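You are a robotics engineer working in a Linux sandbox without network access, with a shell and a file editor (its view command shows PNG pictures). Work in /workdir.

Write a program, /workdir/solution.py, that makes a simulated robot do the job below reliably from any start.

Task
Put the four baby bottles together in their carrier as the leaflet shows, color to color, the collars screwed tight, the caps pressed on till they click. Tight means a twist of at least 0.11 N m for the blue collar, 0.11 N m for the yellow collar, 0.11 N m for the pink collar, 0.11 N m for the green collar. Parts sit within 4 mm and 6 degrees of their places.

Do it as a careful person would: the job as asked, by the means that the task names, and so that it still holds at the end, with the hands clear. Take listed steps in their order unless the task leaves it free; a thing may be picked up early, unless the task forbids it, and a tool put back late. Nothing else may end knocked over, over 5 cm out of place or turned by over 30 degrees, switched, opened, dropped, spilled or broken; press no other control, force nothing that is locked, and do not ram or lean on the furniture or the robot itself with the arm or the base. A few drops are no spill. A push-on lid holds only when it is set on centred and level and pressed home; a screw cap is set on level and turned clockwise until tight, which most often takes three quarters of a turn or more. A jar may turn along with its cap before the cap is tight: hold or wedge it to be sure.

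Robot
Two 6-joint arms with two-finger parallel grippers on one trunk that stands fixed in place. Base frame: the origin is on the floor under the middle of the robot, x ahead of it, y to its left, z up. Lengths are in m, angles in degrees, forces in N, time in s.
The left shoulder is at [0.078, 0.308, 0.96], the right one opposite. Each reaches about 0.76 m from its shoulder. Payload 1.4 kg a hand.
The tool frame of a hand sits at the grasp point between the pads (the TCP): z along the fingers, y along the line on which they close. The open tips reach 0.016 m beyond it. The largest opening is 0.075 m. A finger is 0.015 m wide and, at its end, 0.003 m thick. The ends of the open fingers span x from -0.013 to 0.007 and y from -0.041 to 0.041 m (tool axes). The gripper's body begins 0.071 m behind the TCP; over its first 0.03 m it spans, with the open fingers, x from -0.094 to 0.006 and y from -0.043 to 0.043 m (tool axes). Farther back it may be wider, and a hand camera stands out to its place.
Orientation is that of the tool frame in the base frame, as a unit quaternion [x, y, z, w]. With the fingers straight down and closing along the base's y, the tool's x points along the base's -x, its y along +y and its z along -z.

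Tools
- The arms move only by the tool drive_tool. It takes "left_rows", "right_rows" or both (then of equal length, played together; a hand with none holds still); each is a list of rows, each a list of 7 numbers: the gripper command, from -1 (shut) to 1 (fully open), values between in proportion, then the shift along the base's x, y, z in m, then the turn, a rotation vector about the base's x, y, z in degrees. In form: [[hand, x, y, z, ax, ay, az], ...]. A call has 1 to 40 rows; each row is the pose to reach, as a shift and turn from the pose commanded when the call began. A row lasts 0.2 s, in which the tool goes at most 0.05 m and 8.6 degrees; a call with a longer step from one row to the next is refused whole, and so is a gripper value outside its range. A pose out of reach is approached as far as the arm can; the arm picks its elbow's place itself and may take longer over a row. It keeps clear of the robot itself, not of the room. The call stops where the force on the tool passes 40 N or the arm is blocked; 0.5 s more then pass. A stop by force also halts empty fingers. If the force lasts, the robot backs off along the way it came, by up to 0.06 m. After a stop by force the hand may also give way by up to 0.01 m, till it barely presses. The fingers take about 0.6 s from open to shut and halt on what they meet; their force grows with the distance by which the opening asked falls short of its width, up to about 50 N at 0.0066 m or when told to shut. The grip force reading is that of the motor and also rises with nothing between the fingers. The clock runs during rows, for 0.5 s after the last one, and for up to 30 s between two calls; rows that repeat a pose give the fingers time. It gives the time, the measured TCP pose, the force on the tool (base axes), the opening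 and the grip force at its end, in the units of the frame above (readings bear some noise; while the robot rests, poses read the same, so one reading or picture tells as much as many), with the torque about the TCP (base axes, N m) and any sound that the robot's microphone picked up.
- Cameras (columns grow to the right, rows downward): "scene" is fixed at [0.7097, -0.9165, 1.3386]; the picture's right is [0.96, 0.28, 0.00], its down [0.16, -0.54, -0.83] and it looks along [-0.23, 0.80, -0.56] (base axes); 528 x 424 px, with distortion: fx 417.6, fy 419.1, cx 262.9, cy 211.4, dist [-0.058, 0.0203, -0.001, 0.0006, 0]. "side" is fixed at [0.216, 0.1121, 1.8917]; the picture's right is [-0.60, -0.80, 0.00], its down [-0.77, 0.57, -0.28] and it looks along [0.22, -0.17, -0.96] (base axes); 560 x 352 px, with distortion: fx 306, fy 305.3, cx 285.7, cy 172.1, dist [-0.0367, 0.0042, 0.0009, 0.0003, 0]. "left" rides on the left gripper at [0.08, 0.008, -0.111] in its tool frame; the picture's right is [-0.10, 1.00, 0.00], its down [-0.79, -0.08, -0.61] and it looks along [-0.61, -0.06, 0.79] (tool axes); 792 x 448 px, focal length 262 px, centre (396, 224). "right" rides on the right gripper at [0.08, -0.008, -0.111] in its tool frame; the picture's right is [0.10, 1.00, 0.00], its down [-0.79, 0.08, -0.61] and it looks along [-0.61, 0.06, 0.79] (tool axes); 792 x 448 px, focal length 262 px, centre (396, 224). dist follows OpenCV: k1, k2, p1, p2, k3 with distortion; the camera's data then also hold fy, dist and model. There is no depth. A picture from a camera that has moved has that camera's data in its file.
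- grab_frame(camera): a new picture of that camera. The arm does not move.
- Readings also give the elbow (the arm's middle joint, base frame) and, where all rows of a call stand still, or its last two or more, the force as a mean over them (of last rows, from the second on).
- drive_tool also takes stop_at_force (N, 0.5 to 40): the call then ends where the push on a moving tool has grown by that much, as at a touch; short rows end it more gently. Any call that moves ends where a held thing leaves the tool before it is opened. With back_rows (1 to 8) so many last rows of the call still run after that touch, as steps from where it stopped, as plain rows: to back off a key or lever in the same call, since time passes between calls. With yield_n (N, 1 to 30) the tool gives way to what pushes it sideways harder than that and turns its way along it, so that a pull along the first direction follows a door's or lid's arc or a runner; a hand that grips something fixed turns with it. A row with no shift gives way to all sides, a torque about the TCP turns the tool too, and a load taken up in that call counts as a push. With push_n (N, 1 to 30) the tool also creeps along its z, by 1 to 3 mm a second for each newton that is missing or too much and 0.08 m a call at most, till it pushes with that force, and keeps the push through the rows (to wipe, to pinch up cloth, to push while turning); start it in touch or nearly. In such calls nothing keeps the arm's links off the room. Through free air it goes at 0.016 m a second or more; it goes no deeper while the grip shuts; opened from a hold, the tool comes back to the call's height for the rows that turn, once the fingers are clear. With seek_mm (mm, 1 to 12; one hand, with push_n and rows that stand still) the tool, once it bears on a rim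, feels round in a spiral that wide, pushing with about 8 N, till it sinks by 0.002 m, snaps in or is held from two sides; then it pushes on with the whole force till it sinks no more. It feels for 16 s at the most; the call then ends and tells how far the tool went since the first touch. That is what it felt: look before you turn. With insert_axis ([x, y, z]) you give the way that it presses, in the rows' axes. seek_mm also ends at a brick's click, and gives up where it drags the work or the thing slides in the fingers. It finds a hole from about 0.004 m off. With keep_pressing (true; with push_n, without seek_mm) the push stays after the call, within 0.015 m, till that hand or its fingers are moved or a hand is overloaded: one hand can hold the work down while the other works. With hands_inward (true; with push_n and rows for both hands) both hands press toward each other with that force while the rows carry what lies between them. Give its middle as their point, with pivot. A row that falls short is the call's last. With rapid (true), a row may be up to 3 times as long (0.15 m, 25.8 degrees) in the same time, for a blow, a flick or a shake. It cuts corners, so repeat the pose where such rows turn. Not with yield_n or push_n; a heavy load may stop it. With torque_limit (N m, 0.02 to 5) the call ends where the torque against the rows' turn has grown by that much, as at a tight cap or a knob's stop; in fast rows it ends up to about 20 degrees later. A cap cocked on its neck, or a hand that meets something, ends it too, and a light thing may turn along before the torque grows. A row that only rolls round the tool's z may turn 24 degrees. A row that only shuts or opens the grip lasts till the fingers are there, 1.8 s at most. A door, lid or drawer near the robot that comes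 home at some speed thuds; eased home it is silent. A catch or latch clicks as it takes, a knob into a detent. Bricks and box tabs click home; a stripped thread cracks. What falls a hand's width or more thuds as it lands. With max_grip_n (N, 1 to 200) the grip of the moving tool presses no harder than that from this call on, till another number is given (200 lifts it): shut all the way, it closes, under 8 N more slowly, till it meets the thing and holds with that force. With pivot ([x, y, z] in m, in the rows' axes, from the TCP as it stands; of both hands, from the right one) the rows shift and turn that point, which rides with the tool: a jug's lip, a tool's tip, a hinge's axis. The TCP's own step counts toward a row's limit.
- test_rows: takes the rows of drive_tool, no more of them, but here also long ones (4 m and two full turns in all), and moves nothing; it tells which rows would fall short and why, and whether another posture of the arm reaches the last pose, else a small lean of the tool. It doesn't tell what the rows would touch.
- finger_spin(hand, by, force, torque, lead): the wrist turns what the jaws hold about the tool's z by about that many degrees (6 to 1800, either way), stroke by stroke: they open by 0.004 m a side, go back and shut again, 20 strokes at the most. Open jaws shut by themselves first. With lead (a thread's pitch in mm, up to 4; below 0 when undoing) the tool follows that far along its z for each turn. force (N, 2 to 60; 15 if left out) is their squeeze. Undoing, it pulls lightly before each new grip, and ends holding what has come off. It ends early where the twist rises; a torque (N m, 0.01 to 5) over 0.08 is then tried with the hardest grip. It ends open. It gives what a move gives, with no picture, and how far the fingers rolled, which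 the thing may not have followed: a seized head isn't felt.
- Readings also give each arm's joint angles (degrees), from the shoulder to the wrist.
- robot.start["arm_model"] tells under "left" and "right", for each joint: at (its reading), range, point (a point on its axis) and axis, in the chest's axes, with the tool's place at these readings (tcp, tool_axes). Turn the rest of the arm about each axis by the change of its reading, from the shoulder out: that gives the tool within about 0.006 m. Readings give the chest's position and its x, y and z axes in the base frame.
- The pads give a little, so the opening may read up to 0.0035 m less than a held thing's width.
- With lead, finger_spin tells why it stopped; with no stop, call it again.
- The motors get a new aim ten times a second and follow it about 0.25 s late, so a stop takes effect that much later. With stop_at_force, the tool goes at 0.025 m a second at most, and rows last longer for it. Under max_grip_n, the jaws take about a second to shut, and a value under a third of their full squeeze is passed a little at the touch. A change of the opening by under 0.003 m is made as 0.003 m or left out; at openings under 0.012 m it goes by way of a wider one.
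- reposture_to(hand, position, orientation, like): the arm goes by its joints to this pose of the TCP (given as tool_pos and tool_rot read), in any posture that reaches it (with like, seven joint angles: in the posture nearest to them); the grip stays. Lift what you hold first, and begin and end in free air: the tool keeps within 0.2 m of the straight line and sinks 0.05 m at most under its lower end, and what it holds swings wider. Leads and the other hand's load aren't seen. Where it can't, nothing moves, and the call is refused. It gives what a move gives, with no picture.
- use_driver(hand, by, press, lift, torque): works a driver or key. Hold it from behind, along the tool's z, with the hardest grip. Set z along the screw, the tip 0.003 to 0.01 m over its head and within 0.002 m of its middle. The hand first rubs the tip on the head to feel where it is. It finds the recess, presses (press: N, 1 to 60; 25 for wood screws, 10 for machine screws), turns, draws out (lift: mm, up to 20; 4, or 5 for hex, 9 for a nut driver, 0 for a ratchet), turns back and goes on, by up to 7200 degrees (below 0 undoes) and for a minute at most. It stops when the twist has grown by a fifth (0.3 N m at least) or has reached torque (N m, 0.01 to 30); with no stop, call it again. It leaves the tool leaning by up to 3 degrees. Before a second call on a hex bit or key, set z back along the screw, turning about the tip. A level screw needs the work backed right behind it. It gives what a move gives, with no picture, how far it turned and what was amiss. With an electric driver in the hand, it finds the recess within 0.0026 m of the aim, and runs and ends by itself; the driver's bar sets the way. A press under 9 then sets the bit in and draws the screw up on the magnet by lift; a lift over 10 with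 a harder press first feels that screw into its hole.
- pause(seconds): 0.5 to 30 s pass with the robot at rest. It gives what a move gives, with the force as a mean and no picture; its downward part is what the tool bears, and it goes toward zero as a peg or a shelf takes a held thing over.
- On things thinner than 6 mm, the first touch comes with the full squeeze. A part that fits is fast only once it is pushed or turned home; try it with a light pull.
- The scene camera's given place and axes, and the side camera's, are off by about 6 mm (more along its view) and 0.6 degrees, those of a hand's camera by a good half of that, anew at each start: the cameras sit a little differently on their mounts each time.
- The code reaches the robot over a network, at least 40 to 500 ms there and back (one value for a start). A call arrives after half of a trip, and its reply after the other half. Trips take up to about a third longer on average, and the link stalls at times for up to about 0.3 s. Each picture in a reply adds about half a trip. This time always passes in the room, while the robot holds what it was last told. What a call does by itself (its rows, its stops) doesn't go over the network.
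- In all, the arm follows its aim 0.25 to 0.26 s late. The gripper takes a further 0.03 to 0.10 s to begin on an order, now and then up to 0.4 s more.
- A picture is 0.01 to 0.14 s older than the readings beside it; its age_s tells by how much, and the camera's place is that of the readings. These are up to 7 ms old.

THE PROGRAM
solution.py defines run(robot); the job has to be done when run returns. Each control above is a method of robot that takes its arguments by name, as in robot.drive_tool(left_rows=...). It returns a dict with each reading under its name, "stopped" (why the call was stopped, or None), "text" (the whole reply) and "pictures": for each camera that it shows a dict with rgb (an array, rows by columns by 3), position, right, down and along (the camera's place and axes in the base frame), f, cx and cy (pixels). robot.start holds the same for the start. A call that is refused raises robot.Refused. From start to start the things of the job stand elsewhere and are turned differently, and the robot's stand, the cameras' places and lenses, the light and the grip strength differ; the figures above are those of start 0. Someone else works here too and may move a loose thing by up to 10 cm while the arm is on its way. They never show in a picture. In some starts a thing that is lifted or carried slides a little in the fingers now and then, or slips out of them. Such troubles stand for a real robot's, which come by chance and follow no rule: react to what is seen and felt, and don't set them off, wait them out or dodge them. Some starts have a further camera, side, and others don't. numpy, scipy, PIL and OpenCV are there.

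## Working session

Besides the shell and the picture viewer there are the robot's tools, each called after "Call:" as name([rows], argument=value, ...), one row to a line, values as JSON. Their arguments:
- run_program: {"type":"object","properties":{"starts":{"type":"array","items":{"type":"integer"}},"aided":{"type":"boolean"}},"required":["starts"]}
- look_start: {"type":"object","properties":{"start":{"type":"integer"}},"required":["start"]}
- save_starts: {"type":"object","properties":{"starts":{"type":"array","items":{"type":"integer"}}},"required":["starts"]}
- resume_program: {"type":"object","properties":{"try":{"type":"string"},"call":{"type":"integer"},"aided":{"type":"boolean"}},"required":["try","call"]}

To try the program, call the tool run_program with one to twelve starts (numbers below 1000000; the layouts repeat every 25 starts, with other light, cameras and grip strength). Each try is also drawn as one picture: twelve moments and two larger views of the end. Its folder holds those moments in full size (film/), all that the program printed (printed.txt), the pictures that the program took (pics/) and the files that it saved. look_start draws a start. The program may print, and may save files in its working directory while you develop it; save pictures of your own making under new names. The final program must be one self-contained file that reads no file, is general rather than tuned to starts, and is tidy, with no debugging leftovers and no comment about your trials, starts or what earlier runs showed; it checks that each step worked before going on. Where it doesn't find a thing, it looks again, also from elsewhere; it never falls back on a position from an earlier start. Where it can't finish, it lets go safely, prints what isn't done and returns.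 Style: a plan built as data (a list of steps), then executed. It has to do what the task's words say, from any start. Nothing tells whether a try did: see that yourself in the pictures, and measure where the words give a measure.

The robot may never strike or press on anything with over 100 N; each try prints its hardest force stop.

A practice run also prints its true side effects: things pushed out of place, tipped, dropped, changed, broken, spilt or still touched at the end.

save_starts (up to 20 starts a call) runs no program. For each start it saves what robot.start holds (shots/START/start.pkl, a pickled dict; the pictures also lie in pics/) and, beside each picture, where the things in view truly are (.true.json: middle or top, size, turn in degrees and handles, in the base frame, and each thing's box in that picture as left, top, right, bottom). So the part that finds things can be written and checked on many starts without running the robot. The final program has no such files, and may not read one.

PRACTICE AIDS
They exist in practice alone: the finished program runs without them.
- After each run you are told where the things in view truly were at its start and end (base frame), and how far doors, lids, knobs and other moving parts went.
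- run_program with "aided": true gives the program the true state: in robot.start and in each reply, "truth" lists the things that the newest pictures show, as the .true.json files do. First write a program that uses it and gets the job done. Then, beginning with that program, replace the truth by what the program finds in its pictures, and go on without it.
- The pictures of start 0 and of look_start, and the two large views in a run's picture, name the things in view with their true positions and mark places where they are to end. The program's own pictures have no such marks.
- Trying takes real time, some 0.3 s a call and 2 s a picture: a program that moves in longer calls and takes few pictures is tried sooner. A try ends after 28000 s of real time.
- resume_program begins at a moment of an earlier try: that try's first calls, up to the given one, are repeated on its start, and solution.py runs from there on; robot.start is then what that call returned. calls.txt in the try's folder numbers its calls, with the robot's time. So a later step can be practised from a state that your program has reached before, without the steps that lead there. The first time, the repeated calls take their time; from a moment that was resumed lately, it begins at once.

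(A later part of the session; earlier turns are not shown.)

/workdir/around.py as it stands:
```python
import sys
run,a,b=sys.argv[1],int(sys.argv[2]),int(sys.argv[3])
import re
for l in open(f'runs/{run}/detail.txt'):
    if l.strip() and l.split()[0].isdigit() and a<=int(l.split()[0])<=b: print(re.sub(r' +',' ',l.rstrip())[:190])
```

```bash
cd /workdir; python around.py 029_start130 529 548; echo; python around.py 029_start130 603 620; echo;  python around.py 029_start130 672 700; echo; python around.py 029_start122 188 196; echo; python around.py 029_start128 688 722
```

```text
532 t1081 p123 sight pink bottle s0.49 n276 p0.77 d[ 0.6 1.2 -0.3] a0.2 T[-0.4 0.7 -0.5] tilt 0/0 MULTI
532 t1081 p123 sits pink collar True s0.62 n132 miss[ 0.1 -0.6 0.9] a2.1
532 t1081 p123 CKPT put collar green
532 t1081 p123 take green collar right cost0.0 w48 lean7 at[ 328.1 -169.1 758.4] tilt0 lane[ 0. 0. 32.] open64
535 t1088 p124 sight green collar s0.55 n193 p0.63 d[1. 0.2 0.6] a0.1
537 t1092 p124 slid miss[0.5 1.5 0.1] F[0. 0. 2.1]
538 t1094 p124 shut 47.3 f15.0 z769.0
540 t1096 p125 hold green collar s0.52 n174 p0.55 d[-1.1 0.4 1.1] a2.6
540 t1096 p125 lay green collar at[362.7 11.8 862.6]
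540 t1096 p125 !! Could not put the green collar: the green collar cannot be set down as it is held.
540 t1096 p125 CLEAR
541 t1098 p125 shut 47.3 f15.3 z799.5
544 t1102 p125 slid miss[ 1.4 -0.2 1. ] F[-0.1 -0.2 1.1]
546 t1106 p125 SURVEY

604 t1193 p153 sight blue bottle s0.60 n361 p1.00 d[ 0.6 0.4 -0.3] a0.3 T[-0.6 0.5 -0.4] tilt 0/0
604 t1193 p153 sits blue collar True s0.57 n418 miss[-1.1 -0.8 -0.4] a0.5 T[-1.3 1.3 -1.2] tilt 1/0
604 t1193 p153 sight yellow bottle s0.62 n721 p0.94 d[ 0.2 0.5 -2. ] a0.3 T[-1.4 -0.1 -0.7] tilt 0/0
604 t1193 p153 sits yellow collar True s0.56 n540 miss[ 0. 0.4 -0.1] a0.2 T[-1.2 0.2 -1.3] tilt 0/0
604 t1193 p153 sight pink bottle s0.55 n906 p0.95 d[-0.9 -0.1 -0.8] a0.2 T[-0.4 0.3 -1.1] tilt 0/0
604 t1193 p153 sits pink collar True s0.59 n601 miss[ 0. -0.4 0. ] a0.9
604 t1193 p153 sight green bottle s0.54 n1151 p0.96 d[-2.1 1.8 -0.1] a1.1 T[-1.2 0.4 -0.5] tilt 1/0
604 t1193 p153 sits beige nipple True s0.51 n703 miss[ 0.6 -0.2 -0.1] a0.5 T[-1.1 0.2 -0.5] tilt 1/0
604 t1193 p153 located []
604 t1193 p153 CKPT put collar green
604 t1193 p153 take green collar right cost0.0 w48 lean7 at[ 352.3 -108.5 758.4] tilt0 lane[ 0. 0. 32.] open64
606 t1204 p154 sight green collar s0.55 n190 p0.56 d[1.3 0.6 0.3] a0.0
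609 t1209 p154 slid miss[-2.9 0.1 -3.1] F[ 0.1 -1.1 0.5]
611 t1213 p154 shut 47.3 f11.6 z773.0
613 t1214 p155 hold green collar s0.57 n181 p0.64 d[0.2 0.4 1. ] a2.0
613 t1214 p155 lay green collar at[361.9 12.4 862.6]
613 t1214 p155 !! Could not put the green collar: the green collar cannot be set down as it is held.
613 t1214 p155 CLEAR
614 t1216 p155 shut 47.3 f11.6 z800.4
617 t1222 p155 slid miss[-1. 1.5 0. ] F[-0.3 -0.5 0.5]
619 t1225 p155 SURVEY

677 t1313 p183 sight blue bottle s0.63 n579 p1.00 d[-0.2 0.2 -0.8] a0.3 T[-1.1 1. -1.2] tilt 0/0
677 t1313 p183 sits blue collar True s0.67 n317 miss[-0.3 -0.3 0.6] a1.1 T[-1.4 1.5 -1. ] tilt 1/0
677 t1313 p183 sight yellow bottle s0.63 n538 p0.96 d[ 1.1 0.3 -0.2] a0.4 T[-0.7 0.4 -1. ] tilt 0/0
677 t1313 p183 sits yellow collar True s0.65 n465 miss[ 0. 0.1 -0.2] a0.1 T[-1. 0.7 -1.7] tilt 1/0
677 t1313 p183 sight pink bottle s0.61 n933 p0.97 d[ 0.5 -0.6 0.1] a0.2 T[-0.2 -0. -0.9] tilt 0/0
677 t1313 p183 sits pink collar True s0.61 n607 miss[-0.1 -0.5 0.1] a1.1
677 t1313 p183 sight green bottle s0.53 n1070 p0.96 d[ 0.5 -0.4 0.2] a1.4 T[-1.1 0.2 -0.3] tilt 1/0
677 t1313 p183 sits beige nipple True s0.47 n719 miss[ 0.3 0. -0.4] a1.0 T[-0.9 -0. -0.5] tilt 0/0
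677 t1313 p183 located []
677 t1313 p183 CKPT put collar green
677 t1313 p183 take green collar right cost0.0 w48 lean7 at[ 354.4 -107.7 758.4] tilt0 lane[ 0. 0. 32.] open64
679 t1324 p184 sight green collar s0.57 n192 p0.58 d[1. 0.7 0.6] a0.1
682 t1329 p184 slid miss[1. 0.2 1.3] F[0.9 0.2 1.8]
683 t1332 p184 shut 47.3 f12.3 z770.4
685 t1333 p185 hold green collar s0.54 n175 p0.61 d[-1.1 0.5 1.9] a2.7
685 t1333 p185 lay green collar at[362. 11.9 862.8]
687 t1338 p186 hold green collar s0.56 n175 p0.87 d[ 0.3 -0.1 -0.4] a0.4
687 t1338 p186 sight green bottle s0.49 n236 p0.85 d[ 1.2 0.6 -1.2] a0.7 T[ 0.1 0.8 -1.5] tilt 1/0 MULTI
689 t1341 p187 hold green collar s0.54 n166 p0.82 d[ 0.5 -0. -1.2] a0.4
689 t1341 p187 sight green bottle s0.59 n172 p0.90 d[-0.5 0.8 -1.2] a0.4 T[-0.4 1.6 -2.7] tilt 0/0
692 t1346 p187 slid miss[-0.2 0.6 7.3] F[2.9 2.5 1.9]
697 t1360 p188 sight green bottle s0.68 n148 p0.67 d[ 1.1 -2.4 0.7] a0.5 T[ 0.7 1.2 -2.1] tilt 1/0
697 t1360 p188 sits green collar True s0.62 n147 miss[ 0.9 -0.3 2. ] a2.2
697 t1360 p188 CKPT screw collar green
700 t1369 p189 sight green bottle s0.57 n293 p0.69 d[-0.8 -1.5 1.4] a0.3 T[-0.1 -0.2 -0.7] tilt 0/0

188 t339 p61 sight yellow bottle s0.56 n119 p1.01 d[ 0.8 -1.1 0.6] a0.1 T[-0.3 -0.5 0.5] tilt 0/0
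188 t339 p61 sits teal tube True s0.55 n95 miss[ 0. -0.1 1.1] a1.1 T[-0.2 0.5 2.1] tilt 1/0
188 t339 p61 CKPT put tube pink
188 t339 p61 take teal tube right cost5.6 w20 lean75 at[348.7 260.9 760.7] tilt82 lane[ 0. 0. 56.] open36
190 t344 p62 sight teal tube s0.75 n141 p0.96 d[2.1 0.1 0.2] a0.6 T[ 0.8 0.1 -0. ] tilt 82/82
193 t349 p62 slid miss[-0. -1.4 -0.7] F[-1.7 -2.7 2.8]
194 t352 p62 shut 0.3 f0.0 z775.1
194 t352 p62 !! Could not put the pink tube: the fingers did not get hold of the teal tube.
194 t352 p62 CLEAR
196 t355 p62 SURVEY

688 t1590 p188 sight green collar s0.66 n147 p0.69 d[1.7 0.8 0.7] a0.0
690 t1594 p188 slid miss[4. 1.5 3.5] F[-2.3 -0.9 2.2]
692 t1599 p188 shut 47.5 f15.5 z767.8
694 t1601 p189 hold green collar s0.76 n69 p0.80 d[-0.9 0.1 1. ] a0.5
694 t1601 p189 lay green collar at[521.1 152.3 862.2]
696 t1607 p190 hold green collar s0.65 n112 p0.84 d[ 3.9 -0.5 -1.1] a0.8
696 t1607 p190 sight green bottle s0.48 n207 p0.98 d[-0.6 0.9 -0.1] a0.3 T[-0.4 2. -1.1] tilt 0/0 MULTI
698 t1610 p191 hold green collar s0.55 n88 p0.90 d[ 0.9 -0.2 -0.2] a3.0
698 t1610 p191 sight green bottle s0.53 n151 p0.99 d[ 0.8 -0.7 0.1] a0.5 T[ 0.5 1.3 -1. ] tilt 0/0
701 t1618 p191 slid miss[ 6.7 5.5 13.3] F[2.9 2.7 3.7]
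705 t1633 p192 hold green collar s0.59 n63 p0.84 d[-3. 0. 1.3] a2.8
705 t1633 p192 sight green bottle s0.50 n214 p1.00 d[-0.4 -1. -0.4] a0.2 T[ 0. 0.4 -1.4] tilt 0/0
708 t1641 p192 slid miss[ 4.9 5. 15.6] F[1.7 0.7 4.6]
712 t1655 p193 hold green collar s0.62 n60 p0.86 d[-0.6 -0.2 0.7] a0.1
712 t1655 p193 sight green bottle s0.56 n208 p0.96 d[-0.2 0.7 -0.3] a0.2 T[-0.2 1.1 -1.7] tilt 0/0
715 t1662 p193 slid miss[3.9 0.9 9.7] F[ 0.1 -0.5 2.9]
718 t1676 p193 !! Could not put the green collar: the green collar does not go onto its seat.
718 t1676 p193 CLEAR
719 t1677 p193 shut 47.2 f13.9 z896.7
```

```bash
cd /workdir && ls && wc -l src/*.py && cat src/j_skills.py
```

```text
around.py
bak
body.py
body2.py
build.py
ck.py
crop.py
dev.py
devrun.py
dry.py
e1.py
e2.py
e3.py
ed.py
exp1.py
exp10.py
exp11.py
exp12.py
exp13.py
exp14.py
exp2.py
exp3.py
exp4.py
exp5.py
exp6.py
exp7.py
exp8.py
exp9.py
exp_common.py
fake.py
fitk.py
fitk2.py
full.py
harness.py
kin.py
kin0.py
lag.py
lag2.py
maps.py
montage.py
pics
pics.py
probe_survey.py
runs
sfm.py
shots
showlog.py
solution.py
src
start0
t1.py
t10.py
t11.py
t12.py
t13.py
t14.py
t15.py
t16.py
t17.py
t18.py
t19.py
t2.py
t20.py
t21.py
t22.py
t23.py
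t24.py
t25.py
t26.py
t27.py
t28.py
t29.py
t3.py
t30.py
t31.py
t32.py
t33.py
t34.py
t35.py
t36.py
t37.py
t38.py
t39.py
t4.py
t40.py
t41.py
t42.py
t43.py
t44.py
t45.py
t46.py
t47.py
t48.py
t49.py
t5.py
t50.py
t51.py
t52.py
t53.py
t54.py
t55.py
t56.py
t6.py
t7.py
t8.py
t9.py
t_cal.py
t_design.py
t_match.py
tmp
truth.py
   176 src/a_base.py
   309 src/b_arm.py
   143 src/c_calib.py
   207 src/d_shapes.py
    11 src/debug.py
   135 src/e_fit.py
   292 src/f_search.py
   165 src/g_plan.py
   268 src/h_moves.py
   261 src/i_world.py
   381 src/j_skills.py
    90 src/k_run.py
     8 src/tmp_mask.py
  2446 total


# ---------------------------------------------------------------- skills

# For the left arm (the right one mirrors them): the tool's position, heading, lean and roll.
SURVEY = (((0.30, 0.47, 0.95), 25, 0, 25), ((0.28, 0.51, 0.96), -25, 0, -35), ((0.42, 0.51, 1.06), 65, 25, 80),
          ((0.24, 0.30, 1.00), -20, 30, 95), ((0.34, 0.08, 0.97), -40, 40, 65), ((0.37, 0.21, 0.97), -100, 45, -30),
          ((0.41, 0.02, 0.96), -90, 20, -10), ((0.49, 0.31, 0.96), -30, 45, -30), ((0.45, 0.02, 1.02), -10, 25, -45),
          ((0.45, 0.05, 0.96), -5, 40, -30), ((0.31, 0.14, 0.98), -15, 45, -85), ((0.44, 0.35, 0.95), 5, 0, -65),
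          ((0.40, 0.56, 0.96), 25, 10, -30), ((0.44, 0.58, 0.95), 0, 35, -5))
SQUEEZE = {"carrier": 45, "bottle": 15, "tube": 12, "nipple": 6, "collar": 15, "cap": 12}
# A part that stays so far over its seat (mm) has caught on something.
CAUGHT = {"bottle": 5, "tube": 5, "nipple": 5.5, "collar": 4, "cap": 2.8}
MARGINS = np.array([4, 2, 0.5, -1.5, -3]) * MM
STIR = np.linspace(0, 2 * np.pi, 9)
NOTCH = 6 * DEG
THREAD = 720 * DEG
TIGHT = 0.135
MOST_IDLE = 0.09
HARDEST = 60
SLIP = 12 * MM
PRESSES = (22, 31)


class Hands:
    """What the arms can do with the things. Only one arm at a time is away from its parking place."""

    def __init__(self, robot):
        self.arms = [Arm(robot, name) for name in ("left", "right")]
        self.world = Workplace(self.arms)
        self.out, self.goal, self.margin, self.surveys = None, None, MARGINS[0], 0

    # ------------------------------------------------------------ getting about and looking

    def park(self):
        if self.out:
            self.out.follow(self.world.route(self.out, self.out.parked, self.out.opening))
            self.out = None

    def travel(self, arm, pose, opening=None):
        if self.out is not arm:
            self.park()
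        q, room = arm.solve(pose)
        if room < -1 * DEG:
            raise Hindered(f"a pose is out of the {arm.name} arm's reach")
        self.out, self.goal = arm, pose
        arm.follow(self.world.route(arm, q, max(arm.opening, opening or 0)), opening=opening)

    def survey(self):
        """Pictures of the whole table from both hands, each time from somewhat other places."""
        views, random = [], np.random.default_rng(self.surveys)
        for arm in sorted(self.arms, key=lambda arm: arm is not self.out):
            for (x, y, z), yaw, pitch, roll in SURVEY:
                pose = tool_pose((x, y * arm.side, z), yaw * arm.side, pitch, roll * arm.side)
                other = nudged(pose, random.uniform([-0.03, -0.04, 0], [0.02, 0.04, 0.02]), random.normal(0, 8 * DEG) * UP)
                with suppress(Hindered):
                    self.travel(arm, other if self.surveys and arm.solve(other)[1] > 3 * DEG else pose, FULL_OPEN)
                    views.append(arm.look())
        self.park()
        self.surveys += 1
        return views

    def looks(self, thing):
        """Pictures of a thing, each from a new side."""
        for arm in sorted(self.arms, key=lambda arm: arm is not self.out):
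            for pose in islice(self.world.viewpoints(arm, thing), 3):
                with suppress(Hindered):
                    self.travel(arm, pose, FULL_OPEN)
                    yield arm.look()

    def check_seat(self, part, colour, views, leniency=1.0):
        """See that a part sits on its seat; while the views leave a doubt, look from other sides."""
        more = islice(self.looks(part), 3)
        while not self.world.sits(part, colour, views, leniency):
            if not (view := next(more, None)):
                raise Failed(f"the {part} does not sit right")
            views = views + [view]

    # ------------------------------------------------------------ mishaps

    def get_clear(self):
        """Draw back from whatever went wrong, and put down what is still held."""
        arm = self.out
        if arm and arm.load:
            arm.shut(SQUEEZE[arm.load.kind])
            if arm.opening < 3 * MM:
                arm.load.pose, arm.load = None, None
        if arm:
            self.back_off(arm)
        if arm and arm.astray:
            arm.resync()
        if arm and arm.load:
            self.set_aside(arm)

    def back_off(self, arm):
        """Raise the hand till it has room; empty fingers open first."""
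        if not arm.load and arm.grip == -1:
            arm.open_to(min(arm.opening + 0.012, FULL_OPEN))
        q, room = arm.solve(shift(z=np.arange(0, 0.15, 0.01)) @ arm.pose)
        reached = np.logical_and.accumulate(np.r_[True, room[1:] > -0.5 * DEG])
        top = np.minimum(self.world.travel_room(arm, q[reached], arm.opening), 0.015).argmax()
        if top:
            arm.follow(q[1:top + 1], 0.4)

    def set_aside(self, arm):
        """Put the load down wherever there is room, even if it cannot be seen well."""
        grasp = present_grasp(arm)
        for leaning_too, margin in product((False, True), MARGINS[::2]):
            for _, spot in resting_spots(self.world, arm.load, leaning_too):
                stop = stop_at(self.world, arm, arm.load, spot, grasp, margin)
                if stop:
                    self.travel(arm, stop.hover)
                    arm.slide(nudged(stop.pose, 0.01 * unit(stop.lane)), 0.3)
                    arm.slide(stop.pose, 0.12, learn=False)
                    return self.release(arm, stop, stop.pose @ arm.hold)
        raise Failed(f"there is no room to put down the {arm.load}")

    # ------------------------------------------------------------ picking and placing

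    def ends(self, thing, spot):
        return End(self.world, thing, spot, self.margin)

    def take(self, move):
        """Look at a thing from close by, grip it and lift it."""
        arm, thing, stop, world = move.arm, move.thing, move.stop, self.world
        self.travel(arm, stop.hover, stop.opening)
        hold, axis = invert(stop.pose) @ thing.pose, thing.pose[:3, 2].copy()
        world.sight(thing, [arm.look()])
        pose = thing.pose @ invert(hold)
        if np.linalg.norm(pose[:3, 3] - stop.pose[:3, 3]) > 6 * MM or angle_between(thing.pose[:3, 2], axis) > 6 * DEG:
            world.move(thing, world.grounded(thing))
            raise Hindered(f"the {thing} lies a little differently")
        hover, near = nudged(pose, stop.lane), nudged(pose, 0.018 * unit(stop.lane))
        arm.follow(arm.line(hover) + arm.line(near, hover), 0.45)
        arm.settle(near, 1.5 * MM, tries=1, onward=pose)
        arm.slide(pose, 0.15)
        arm.settle(pose, 2.2 * MM, tries=1)
        arm.shut(SQUEEZE[thing.kind])
        if not max(move.grasp.width - 8 * MM, 2.5 * MM) < arm.opening < move.grasp.width + 5 * MM:
            raise Failed(f"the fingers did not get hold of the {thing}")
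        arm.load, arm.width = thing, move.grasp.width
        arm.hold = shift(*(invert(arm.pose) @ pose)[:3, 3] * [1, 0, 1]) @ hold
        world.fast.discard(thing)
        arm.slide(hover, 0.4)
        world.sight_load(arm, arm.look())

    def aim(self, arm, spot):
        """Look at the load and at what it goes onto, or at the carrier if that is hidden."""
        view = arm.look()
        self.world.sight_load(arm, view)
        if spot.base and not self.world.sight(spot.base[0], [view]):
            self.world.sight(spot.base[-1], [view])

    def lay(self, arm, spot):
        """Bring the load over a spot, set it down there, let go and draw back."""
        thing = arm.load
        for _ in range(3):
            stop = next(filter(None, (stop_at(self.world, arm, thing, spot, present_grasp(arm), margin)
                                      for margin in self.margin - np.array([0, 2, 4.5]) * MM)), None)
            if stop is None:
                raise Hindered(f"the {thing} cannot be set down as it is held")
            spin = invert(spot.pose) @ stop.pose @ arm.hold
            self.travel(arm, stop.hover)
            self.aim(arm, spot)
            change = invert(stop.pose) @ spot.pose @ spin @ invert(arm.hold)
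            if np.linalg.norm(change[:3, 3]) < 5 * MM and np.linalg.norm(rotvec_of(change)) < 4 * DEG:
                break

        def tool(height):
            return nudged(spot.pose @ spin @ invert(arm.hold), unit(stop.lane) * height)

        top = np.linalg.norm(stop.lane)
        entry = min(top, DEPTHS[thing.kind][1] * MM) if spot.base else 0.012
        arm.follow(arm.line(tool(top)) + arm.line(tool(entry), tool(top)), 0.35)
        if spot.base:
            self.insert(arm, spot, tool, entry)
        else:
            arm.settle(tool(entry), 1.5 * MM, tries=1, onward=tool(0))
            arm.slide(tool(-2 * MM), 0.12, learn=False)
        self.release(arm, stop, spot.pose @ spin)

    def insert(self, arm, spot, tool, entry):
        """Lower the load onto its seat, stirring it a little where it catches."""
        def rise():
            return (invert(spot.pose) @ arm.pose @ arm.hold)[2, 3]

        for _ in range(3):
            self.aim(arm, spot)
            arm.settle(tool(entry), tries=2, onward=tool(0))
            arm.slide(tool(-4 * MM), 0.12, learn=False)
            for radius in (1.5 * MM, 3 * MM):
                if rise() > 2.2 * MM:
                    circle = shift(*radius * np.array([np.cos(STIR), np.sin(STIR)])) @ tool(-5 * MM)
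                    arm.follow(arm.solve(np.r_[circle, [tool(-5 * MM)]])[0], 0.04, learn=False)
            if rise() < CAUGHT[arm.load.kind] * MM:
                return
            arm.slide(tool(entry), 0.25, learn=False)
        raise Failed(f"the {arm.load} does not go onto its seat")

    def release(self, arm, stop, pose):
        """Leave the load at a pose and draw back along the lane."""
        hover = nudged(arm.pose, stop.lane)
        arm.open_to(stop.opening)
        self.world.move(arm.load, pose)
        arm.load = None
        arm.slide(hover, 0.4)

    def shunt(self, move, spot):
        """Put a thing down somewhere else, and see how it came to rest."""
        self.take(move)
        self.lay(move.arm, spot)
        self.world.sight(move.thing, [move.arm.look()])
        self.world.move(move.thing, self.world.grounded(move.thing))

    # ------------------------------------------------------------ working on a bottle

    def hover_over(self, arm, bottle, pose, opening):
        """Come to hover over a pose (the bottle's axes) and look at the bottle; returns the lane."""
        heights = np.arange(0.03, 0.075, 0.01)
        rooms = arm.solve(bottle.pose @ shift(z=heights) @ pose)[1]
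        lane = heights[np.argmax(np.minimum(rooms, 3 * DEG) + 0.01 * heights)] * UP
        self.travel(arm, nudged(bottle.pose @ pose, lane), opening)
        self.world.sight(bottle, [arm.look()])
        return lane

    def stroke(self, stack, pushes):
        """The arm, and the tool's poses on the bottle a notch apart, for the longest clockwise turn of a collar."""
        options, count = [], round(2 * np.pi / NOTCH)
        for arm, lean in product(self.arms, (0, 7.5, 15, 22.5)):
            grip = leaning(lean, (SEATS["collar"][1] + 3.5 + 3 * np.sin(lean * DEG)) * MM)
            poses = turn(2, -np.arange(count) * NOTCH) @ grip
            (q, room), (_, above), (sunk, _) = (arm.solve(stack[0].pose @ shift(z=z) @ poses) for z in (0, 0.03, -SLIP))
            clear = np.min(self.world.clearance(arm, q, 0.06, stack[-1], stack)
                           + self.world.clearance(arm, sunk, 0.05, stack[-1], stack)[:1], 0)
            good = (room > 3 * DEG) & (above > 0) & (clear > self.margin - 3 * MM)
            for push in pushes:
                good &= self.world.can_push(arm, stack[0].pose @ poses, 0.05, push)
            runs = [np.logical_and.accumulate(np.roll(good, -first)).sum() for first in range(count)]
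            options.append((max(runs) - lean / 2, arm, np.roll(poses, -np.argmax(runs), 0)[:max(runs)]))
        _, arm, poses = max(options, key=itemgetter(0))
        if len(poses) < 7:
            raise Cramped(f"no hand has room to turn the {stack[-1]}")
        return arm, poses

    def tighten(self, arm, poses, pushes):
        """Turn a collar stroke by stroke till its twist rises; returns that twist and the notch at which it ended.

        The first push keeps the bottle from turning along on the way, the second once the thread is used up."""
        turned, idle, twists = 0.0, [], []
        while True:
            arm.shut(HARDEST)
            if abs(arm.opening - 2 * SHAPES["collar"].radius) > 5 * MM:
                raise Failed("the fingers did not get hold of the collar")
            push, notch, twist, slipped = pushes[0], 0, 0.0, False
            arm.bear(poses[[0] * 4], np.outer([0.35, 0.7, 1, 1], push))
            while notch < len(poses) - 1 and twist < TIGHT and not slipped:
                late = turned > THREAD
                push, part = pushes[int(late)], poses[notch:notch + (7 if late or turned < THREAD / 3 else 12)]
                arm.bear(np.r_[part, part[-1:]], push)
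                miss = (arm.pose - part[-1])[:3, 3]
                if np.hypot(*miss[:2]) > (15 if late else 10) * MM or abs(arm.moment[2]) > 0.5:
                    raise Failed("the hand met something as it turned")
                slipped = -miss[2] > (SLIP if late else 0.75 * SLIP)
                notch, turned = notch + len(part) - 1, turned + (len(part) - 1) * NOTCH
                (twists if late else idle).append(arm.moment[2])
                twist = np.mean(twists[-3:]) - min(np.median(idle[:8]), MOST_IDLE) if len(twists) >= 3 else 0.0
            arm.bear(poses[[notch] * 4], np.outer([0.65, 0.3, 0, 0], push))
            arm.open_to(0.06)
            if twist >= TIGHT or turned > 2 * THREAD:
                return twist, notch
            arm.follow(arm.solve(poses[notch::-1])[0])

    # ------------------------------------------------------------ the steps of the plan

    def explore(self, kind, colour):
        """Calibrate the arms and find the things."""
        for arm in self.arms:
            arm.follow([arm.parked])
        views = self.survey()
        self.world.learn_room(views, calibrate(self.arms, views))

    def fetch(self, kind, colour):
        """Stand the carrier where both arms work on it well."""
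        world = self.world
        if world.carrier.pose is None:
            raise Failed("the carrier is not to be seen")
        present = carrier_costs(world, world.carrier, world.carrier.pose[None])[0]
        start = self.ends(world.carrier, Spot(world.carrier.pose))
        for cost, spot in carrier_spots(world, world.carrier):
            if cost < present - 1.5 and (move := cheapest_move(start, self.ends(world.carrier, spot))):
                return self.shunt(move, spot)
        if present > 8:
            raise Cramped("the carrier cannot be brought within reach")

    def put(self, kind, colour):
        """Put a part on its seat, if need be after laying it down in a handier way."""
        world, seat = self.world, self.world.seat(kind, colour)
        parts = [part for part in world.loose(kind, colour) if part.pose is not None]
        if not parts or world.carrier.pose is None:
            raise Failed(f"the {kind} or the carrier is not to be seen")
        pairs = [(self.ends(part, world.spot_of(part)), self.ends(part, seat)) for part in parts]
        move = None
        for pair in sorted(pairs, key=lambda pair: least_costs(*pair).min()):
            move = cheapest_move(*pair, move.cost if move else np.inf) or move
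        if move is None or move.cost > 7:
            options = (option for pair in pairs for option in islice(shunts(world, *pair, self.margin), 8))
            first, spot, onward = min(options, key=lambda option: option[0].cost + min(option[2], 20),
                                      default=(None, None, None))
            if first and (move is None or max(first.cost, onward) < move.cost - 1.5):
                self.shunt(first, spot)
                move = cheapest_move(self.ends(first.thing, world.spot_of(first.thing)), self.ends(first.thing, seat))
        if move is None:
            raise Cramped(f"no grasp brings the {kind} to its seat")
        self.take(move)
        move.arm.heard = ""
        self.lay(move.arm, seat)
        move.thing.clicked = move.arm.clicked
        self.check_seat(move.thing, colour, [move.arm.look()])
        world.stacks[colour].append(move.thing)

    def screw(self, kind, colour):
        """Screw a collar tight."""
        world, stack = self.world, self.world.stacks[colour]
        bottle, collar = stack[0], stack[-1]
        along = world.carrier.pose[:3, 0]
        pushes = (-20 * UP, -28 * UP + 6 * along * np.sign((world.carrier.middle - bottle.middle) @ along))
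        arm, poses = self.stroke(stack, pushes)
        middle = len(poses) // 2
        lane = self.hover_over(arm, bottle, poses[middle], 0.06)
        poses = bottle.pose @ poses
        arm.slide(poses[middle], 0.3)
        arm.follow(arm.solve(poses[middle::-1])[0])
        twist, notch = self.tighten(arm, poses, pushes)
        arm.follow(arm.solve(poses[np.linspace(notch, middle, abs(notch - middle) + 1).astype(int)])[0])
        arm.slide(nudged(poses[middle], lane), 0.4)
        if twist >= TIGHT:
            world.fast.add(collar)
        self.check_seat(collar, colour, [arm.look()])
        if twist < TIGHT:
            raise Hindered(f"the {collar} took a twist of only {twist:.2f} N m")

    def press(self, kind, colour):
        """Press on the middle of a cap with the fingertips till it clicks."""
        world, stack, options = self.world, self.world.stacks[colour], []
        bottle, cap = stack[0], stack[-1]
        for arm, lean in product(self.arms, np.arange(0, 38, 7.5)):
            poses = (shift(z=SEATS[kind][0] * MM + cap.shape.height) @ SPINS @ turn(1, np.pi - lean * DEG)
                     @ shift(-6 * MM * (lean > 0), 0, -16.5 * MM))
            costs = np.max([reach_costs(world, arm, bottle.pose @ shift(z=z) @ poses, self.margin)[1]
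                            for z in (0, 0.03)], 0)
            clear = world.clearance(arm, arm.solve(bottle.pose @ poses)[0], 0.01, cap, stack)[0]
            costs += (lean / 30) ** 2 + np.where(clear > self.margin, 0, np.inf)
            costs[~world.can_push(arm, bottle.pose @ poses, 0.01, -PRESSES[-1] * UP)] = np.inf
            options.append((costs.min(), arm, poses[costs.argmin()]))
        cost, arm, pose = min(options, key=itemgetter(0))
        if np.isinf(cost):
            raise Cramped(f"no hand has room to press the {cap}")
        lane = self.hover_over(arm, bottle, pose, 0.03)
        pose = bottle.pose @ pose
        arm.slide(nudged(pose, 8 * MM * UP), 0.35, opening=0.01)
        arm.settle(nudged(pose, 8 * MM * UP), 1.5 * MM, tries=1, onward=pose)
        arm.heard = ""
        arm.slide(pose, 0.1, learn=False)
        for force in PRESSES:
            if not arm.clicked:
                arm.bear(np.array([pose] * 8), np.outer(np.minimum(np.linspace(0.3, 1.3, 8), 1), -force * UP))
        if arm.clicked or cap.clicked:
            world.fast.add(cap)
        arm.bear(np.array([pose] * 4), np.outer([14, 7, 0, 0], -UP))
        arm.slide(nudged(pose, lane), 0.35, opening=0.06)
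        self.check_seat(cap, colour, [arm.look()])
        if cap not in world.fast:
            stack.pop()
            raise Hindered(f"the {cap} did not click and has to be set on anew")

    def inspect(self, kind, colour):
        """See that the finished bottles stand in the carrier as they should."""
        views = list(islice(self.looks(self.world.carrier), 3))
        for colour, stack in self.world.stacks.items():
            for part in stack[:1] + stack[-1:]:
                self.check_seat(part, colour, views, 1.3)
```

```bash
cd /workdir && cat src/h_moves.py
```

```text
# ---------------------------------------------------------------- grasps

# Where the fingers take each kind: its width there, the lowest and the highest reach of the tips, how far they
# pass its axis when they come from the side (mm), and a cost.
ZONES = {"bottle": ((52.8, 66, 84, 8, 0), (52.8, 44, 60, 8, 0.1), (52.8, 12, 30, 8, 1.5), (37, 105, 117, 8, 0.6)),
         "tube": ((19.6, 104.3, 113, 8, 0), (36.2, 94, 106, 8, 0.8),
                  (7.6, 45, 62, 8, 2.5), (7.6, 47, 64, 4, 3.2), (7.6, 20, 36, 3, 5)),
         "nipple": ((27.8, 4.5, 17, 8, 0), (10.8, 30, 41, 8, 1.5)),
         "collar": ((48.5, 2.5, 16, 8, 0),),
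         "cap": ((45.5, 16, 40, 8, 0),),
         "well": ((63.4, 5, 26, 8, 0),)}
SPINS = turn(2, np.arange(0, 360, 10) * DEG)
GAPS = (0.008, 0.0045)
STEEPEST = 0.8
HAND_BALLS = np.array(BALLS[6]) * MM


@dataclass
class Grasp:
    """The tool's pose in the axes of the thing that it holds, the thing's width there, and a cost."""
    pose: np.ndarray
    width: float
    cost: float = 0.0


def leaning(lean, height, depth=8 * MM):
    """The tool astride a round thing's axis, leaning from it (degrees), with the tips' middle at a height."""
    tips = shift(depth * np.sin(lean * DEG), 0, height) @ turn(1, np.pi - lean * DEG)
    return tips @ shift(-0.4 * MM, 0, -16.5 * MM)


@cache
def grasps_of(kind):
    """The grasps at which the hand touches a thing with its pads alone."""
    shape, grasps = SHAPES[kind], []
    if kind == "carrier":
        fingers = np.concatenate([(FINGER_POINTS + [0, FULL_OPEN / 2, 0]) * [1, side, 1] for side in (-1, 1)])
        grasps = [Grasp(shift(*place) @ spin @ grasp.pose, grasp.width, grasp.cost + 12 * abs(place[0]))
                  for place, spin, grasp in product(shape.places, SPINS, grasps_of("well")) if grasp.pose[2, 2] < -0.75]
        return [grasp for grasp in grasps if shape.distance(apply(grasp.pose, fingers)).min() > 3.5 * MM]
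    for (width, low, high, depth, cost), lean in product(ZONES[kind], np.r_[-172.5:181:7.5]):
        corner = 5.9 * abs(np.sin(lean * DEG))
        pose = leaning(lean, (low + corner if abs(lean) <= 90 else high - corner) * MM, depth * MM)
        pad = np.stack(np.meshgrid(np.arange(-54, 7, 1.5), width / 2, np.arange(-38, 17, 1.5)), -1).reshape(-1, 3)
        pad = pad[pad[:, 0] > np.interp(pad[:, 2], (-38, -12, 16.5), (-54, -30, -5.5))] * MM
        if (shape.distance(apply(pose, pad)).min() > -0.6 * MM
                and (shape.distance(apply(pose, HAND_BALLS[:, :3])) - HAND_BALLS[:, 3]).min() > 5 * MM):
            grasps.append(Grasp(pose, width * MM, cost + 0.5 * (min(abs(lean), 90) / 45) ** 2 + 0.3 * (lean < 0)))
    return grasps


def spun(kind, pose):
    """The poses that are the same to a thing: a round part may be turned about its axis."""
    if kind not in PARTS:
        return pose[None]
    return pose @ turn(2, np.arctan2(-pose[2, 1], -pose[2, 0]) * (abs(pose[2, 2]) < 0.9999)) @ SPINS


def present_grasp(arm):
    """The grasp with which an arm holds its load, spun like those of grasps_of()."""
    pose = invert(arm.hold)
    return Grasp(turn(2, np.arctan2(pose[0, 1], pose[1, 1]) * (arm.load.kind in PARTS)) @ pose, arm.width)


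@dataclass
class Spot:
    """Where a thing lies or is to go: a pose on a base (or in the room), and how deep it sits there."""
    offset: np.ndarray
    base: list = ()
    depth: float = 0.03

    @property
    def pose(self):
        return self.base[0].pose @ self.offset if self.base else self.offset


@dataclass
class Stop:
    """A pose at which the fingers shut or open, and the straight lane between it and free air."""
    pose: np.ndarray
    opening: float
    cost: float
    lane: np.ndarray = None

    @property
    def hover(self):
        return nudged(self.pose, self.lane)


@dataclass
class Move:
    """How an arm takes a thing, and what it costs to bring it to a spot."""
    arm: Arm
    thing: Thing
    grasp: Grasp
    stop: Stop
    cost: float


def joint_spare(margin):
    """The room to ask of the joints where the hand is asked to keep a margin."""
    return max(margin, 0) / MM * 0.8 * DEG


def reach_costs(scene, arm, poses, margin):
    """Joint angles for tool poses and how awkward they are; endless if out of reach or in the table."""
    q, room = arm.solve(poses)
    lowest = (poses[..., 2, :3] @ HAND_BALLS[:, :3].T - HAND_BALLS[:, 3]).min(-1) + poses[..., 2, 3]
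    cost = (2 * (1 - np.minimum(room / (10 * DEG), 1)) ** 2 + 6 * poses[..., 2, 1] ** 2
            + 0.15 * (q[..., 4] ** 2 + 0.4 * q[..., 5] ** 2))
    for hover in arm.shunned:
        cost += 1.5 * ((np.abs(poses - hover)[..., :3, :3].max((-2, -1)) < 0.25)
                       & (np.linalg.norm((poses - hover)[..., :2, 3], axis=-1) < 0.025))
    fit = (room > joint_spare(margin)) & (np.abs(poses[..., 2, 1]) < STEEPEST) & (poses[..., 2, 2] < 0.1)
    return q, np.where(fit & (lowest > scene.table), cost, np.inf)


def stops_at(scene, arm, thing, spot, grasp, margin):
    """The ways to hold a thing at a spot with one grasp, cheapest first; their lanes are not yet tried."""
    poses = spun(thing.kind, spot.pose) @ grasp.pose
    q, costs = reach_costs(scene, arm, poses, margin)
    fit, stops = np.isfinite(costs), []
    for k, gap in enumerate(GAPS):
        if fit.any():
            opening = min(grasp.width + 2 * gap, FULL_OPEN)
            clear, ground = scene.clearance(arm, q[fit], opening, thing, spot.base)
            cost = costs[fit] + 3 * (1 - np.minimum(clear / 0.014, 1)) ** 2 + 0.6 * k
            good = (clear > margin) & (ground > min(margin, 1.2 * MM) - 2 * MM * (arm.load is thing))
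            stops += [Stop(tool, opening, value) for tool, value in zip(poses[fit][good], cost[good])]
            fit[fit] = (clear < 0.011) & (clear > margin - 4 * MM) | (ground < 1.2 * MM) & (ground > -2 * MM)
    return sorted(stops, key=attrgetter("cost"))


def with_lane(scene, arm, thing, spot, stops, margin):
    """The first of the stops with a lane that is clear for the open hand and for the thing, or None."""
    steps, pose = np.arange(0, 0.19, 0.008), spot.pose
    for stop in stops[:6]:
        inward = unit((arm.root[:3, 3] - stop.pose[:3, 3]) * [1, 1, 0])
        for way in [pose[:3, 2]] if spot.base else [UP, unit(UP + 0.35 * inward), unit(UP - stop.pose[:3, 2])]:
            moves = shift(*np.outer(way, steps))
            q, room = arm.solve(moves @ stop.pose)
            clear, ground = scene.clearance(arm, q, stop.opening, thing, spot.base)
            load, below = scene.load_clearance(thing, moves @ pose, spot.base)
            good = (room > joint_spare(margin)) & (clear > margin)
            good &= load > np.clip(load[0], -3 * MM, 3 * MM) + min(margin, 0) - 1.2 * MM
            points, radii = arm_balls(arm.root, q, stop.opening)
            own = (thing.shape.distance(apply(invert(pose), points)) - radii).min(1)
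            free = np.min([clear, ground, load, below, own], 0)
            ends = np.flatnonzero(np.logical_and.accumulate(good) & (steps >= spot.depth) & (free > 0.008))
            if len(ends):
                return replace(stop, lane=way * steps[ends[np.argmax(np.minimum(free[ends], 0.02) - 0.1 * steps[ends])]])
    return None


def stop_at(scene, arm, thing, spot, grasp, margin):
    return with_lane(scene, arm, thing, spot, stops_at(scene, arm, thing, spot, grasp, margin), margin)


class End:
    """The ways to hold a thing at one end of a move, by arm and grasp; each is worked out when it is asked for."""

    def __init__(self, scene, thing, spot, margin):
        self.arms, self.thing, grasps = scene.arms, thing, grasps_of(thing.kind)
        tools = spun(thing.kind, spot.pose) @ np.array([grasp.pose for grasp in grasps])[:, None]
        self.bounds = np.array([reach_costs(scene, arm, tools, margin)[1].min(1) for arm in scene.arms])
        self.stops = cache(lambda a, g: stops_at(scene, scene.arms[a], thing, spot, grasps[g], margin))
        self.stop = cache(lambda a, g: with_lane(scene, scene.arms[a], thing, spot, self.stops(a, g), margin))


def least_costs(start, goal):
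    """For each arm and grasp, what a move costs at the least."""
    return start.bounds + goal.bounds + [grasp.cost for grasp in grasps_of(start.thing.kind)]


def cheapest_move(start, goal, limit=np.inf):
    """The cheapest way to bring a thing from one end to the other with a single grasp, or None."""
    grasps, bounds = grasps_of(start.thing.kind), least_costs(start, goal)
    best, evaluated = None, 0
    for a, g in zip(*np.unravel_index(np.argsort(bounds, axis=None), bounds.shape)):
        evaluated += best is not None
        if bounds[a, g] >= limit - 0.15 or evaluated > 40:
            break
        picks, room = start.stops(a, g), limit - grasps[g].cost
        places = picks and picks[0].cost + goal.bounds[a, g] < room and goal.stops(a, g)
        pick = places and picks[0].cost + places[0].cost < room and start.stop(a, g)
        place = pick and goal.stop(a, g)
        if place and pick.cost + place.cost < room:
            limit = grasps[g].cost + pick.cost + place.cost
            best = Move(start.arms[a], start.thing, grasps[g], pick, limit)
    return best


# ---------------------------------------------------------------- places to put things down

LYING = {"bottle": 90, "tube": 81.9, "nipple": 108.6, "collar": 90, "cap": 93.4}


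def reaches(scene, points):
    """How far points lie from the nearer and from the farther shoulder, seen from above."""
    return np.sort([np.linalg.norm(points[..., :2] - arm.root[:2, 3], axis=-1) for arm in scene.arms], axis=0)


def resting_spots(scene, thing, leaning_too=False):
    """Spots with room around them at which a part can stand or lie, or else topple, each with a cost."""
    if thing.kind == "carrier":
        return carrier_spots(scene, thing)
    parts, edges = scene.floor_room(thing)
    near, far = reaches(scene, scene.floor)
    around = np.arange(12) * 30 * DEG
    tilts = [(LYING[thing.kind], around, thing.shape.reach, 0.5)]
    tilts += [(0, [0], thing.shape.radius, 0)] * (thing.kind != "tube")
    tilts += [(tilt, around, thing.shape.reach, cost) for tilt, cost in ((55, 5), (25, 8), (125, 8))] * leaning_too
    spots = []
    for tilt, headings, radius, extra in tilts:
        cost = (extra + 2 * np.maximum(1 - (parts - radius) / 0.05, 0) ** 2 + 20 * (near - 0.37) ** 2
                + 15 * np.maximum(far - 0.48, 0) ** 2 + 0.5 * np.maximum(1 - (edges - radius) / 0.03, 0) ** 2)
        cost[(parts < radius + 0.01) | (edges < radius + 0.004)] = np.inf
        for _ in range(10):
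            cell = np.unravel_index(cost.argmin(), cost.shape)
            if np.isfinite(cost[cell]):
                poses = shift(*scene.floor[cell]) @ turn(2, headings) @ turn(1, tilt * DEG) @ shift(*-thing.shape.middle)
                spots += [(cost[cell], Spot(nudged(pose, -scene.height_of(thing, pose) * UP))) for pose in poses]
                cost[np.linalg.norm(scene.floor - scene.floor[cell], axis=2) < 0.07] = np.inf
    return sorted(spots, key=itemgetter(0))


def carrier_costs(scene, carrier, poses):
    """How awkward the work is with the carrier at these poses."""
    wells = apply(poses, carrier.shape.places)
    near, far = reaches(scene, wells)
    parts = scene.on_floor(scene.floor_room(carrier)[0], wells)
    return (600 * np.maximum(near - 0.41, 0) ** 2 + 300 * np.maximum(0.28 - near, 0) ** 2
            + 30 * np.maximum(far - 0.48, 0) ** 2 + 1500 * np.maximum(PLATFORM[0] + 0.12 - wells[..., 0], 0) ** 2
            + np.maximum(1 - (parts - 0.045) / 0.06, 0) ** 2).sum(-1)


def carrier_spots(scene, carrier):
    """Free spots on the table for the carrier, each with a cost."""
    x, y, spin = np.meshgrid(np.arange(0.26, 0.6, 0.008), np.arange(-0.25, 0.25, 0.008), np.arange(-120, 121, 6) * DEG)
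    poses = (shift(x, y, scene.table) @ turn(2, spin + np.arctan2(*carrier.pose[1::-1, 0]))).reshape(-1, 4, 4)
    costs = 0.2 * np.abs(spin).ravel() + np.linalg.norm(poses[:, :2, 3] - carrier.pose[:2, 3], axis=1)
    room = np.minimum(*scene.floor_room(carrier, boards=True))
    for point in np.r_[carrier.shape.places, carrier.shape.rim[::3]]:
        free = scene.on_floor(room, apply(poses, point[None])[:, 0]) > 0.011
        poses, costs = poses[free], costs[free]
    costs += carrier_costs(scene, carrier, poses)
    spots = []
    while len(spots) < 16 and np.isfinite(costs).any():
        best = costs.argmin()
        spots.append((costs[best], Spot(poses[best])))
        costs[np.linalg.norm(poses[:, :2, 3] - poses[best, :2, 3], axis=1)
              + 0.12 * np.linalg.norm(poses[:, :2, 0] - poses[best, :2, 0], axis=1) < 0.035] = np.inf
    return spots


def shunts(scene, start, goal, margin):
    """Moves of a part to resting spots, with what it will then cost to reach the goal; likeliest first."""
    options = []
    for cost, spot in resting_spots(scene, start.thing):
        between = End(scene, start.thing, spot, margin)
        cost += least_costs(start, between).min() + min(least_costs(between, goal).min(), 20)
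        options.append((cost, spot, between))
    for cost, spot, between in sorted(options, key=itemgetter(0))[:40]:
        if np.isfinite(cost) and (move := cheapest_move(start, between)):
            onward = cheapest_move(between, goal)
            yield move, spot, onward.cost if onward else np.inf
```

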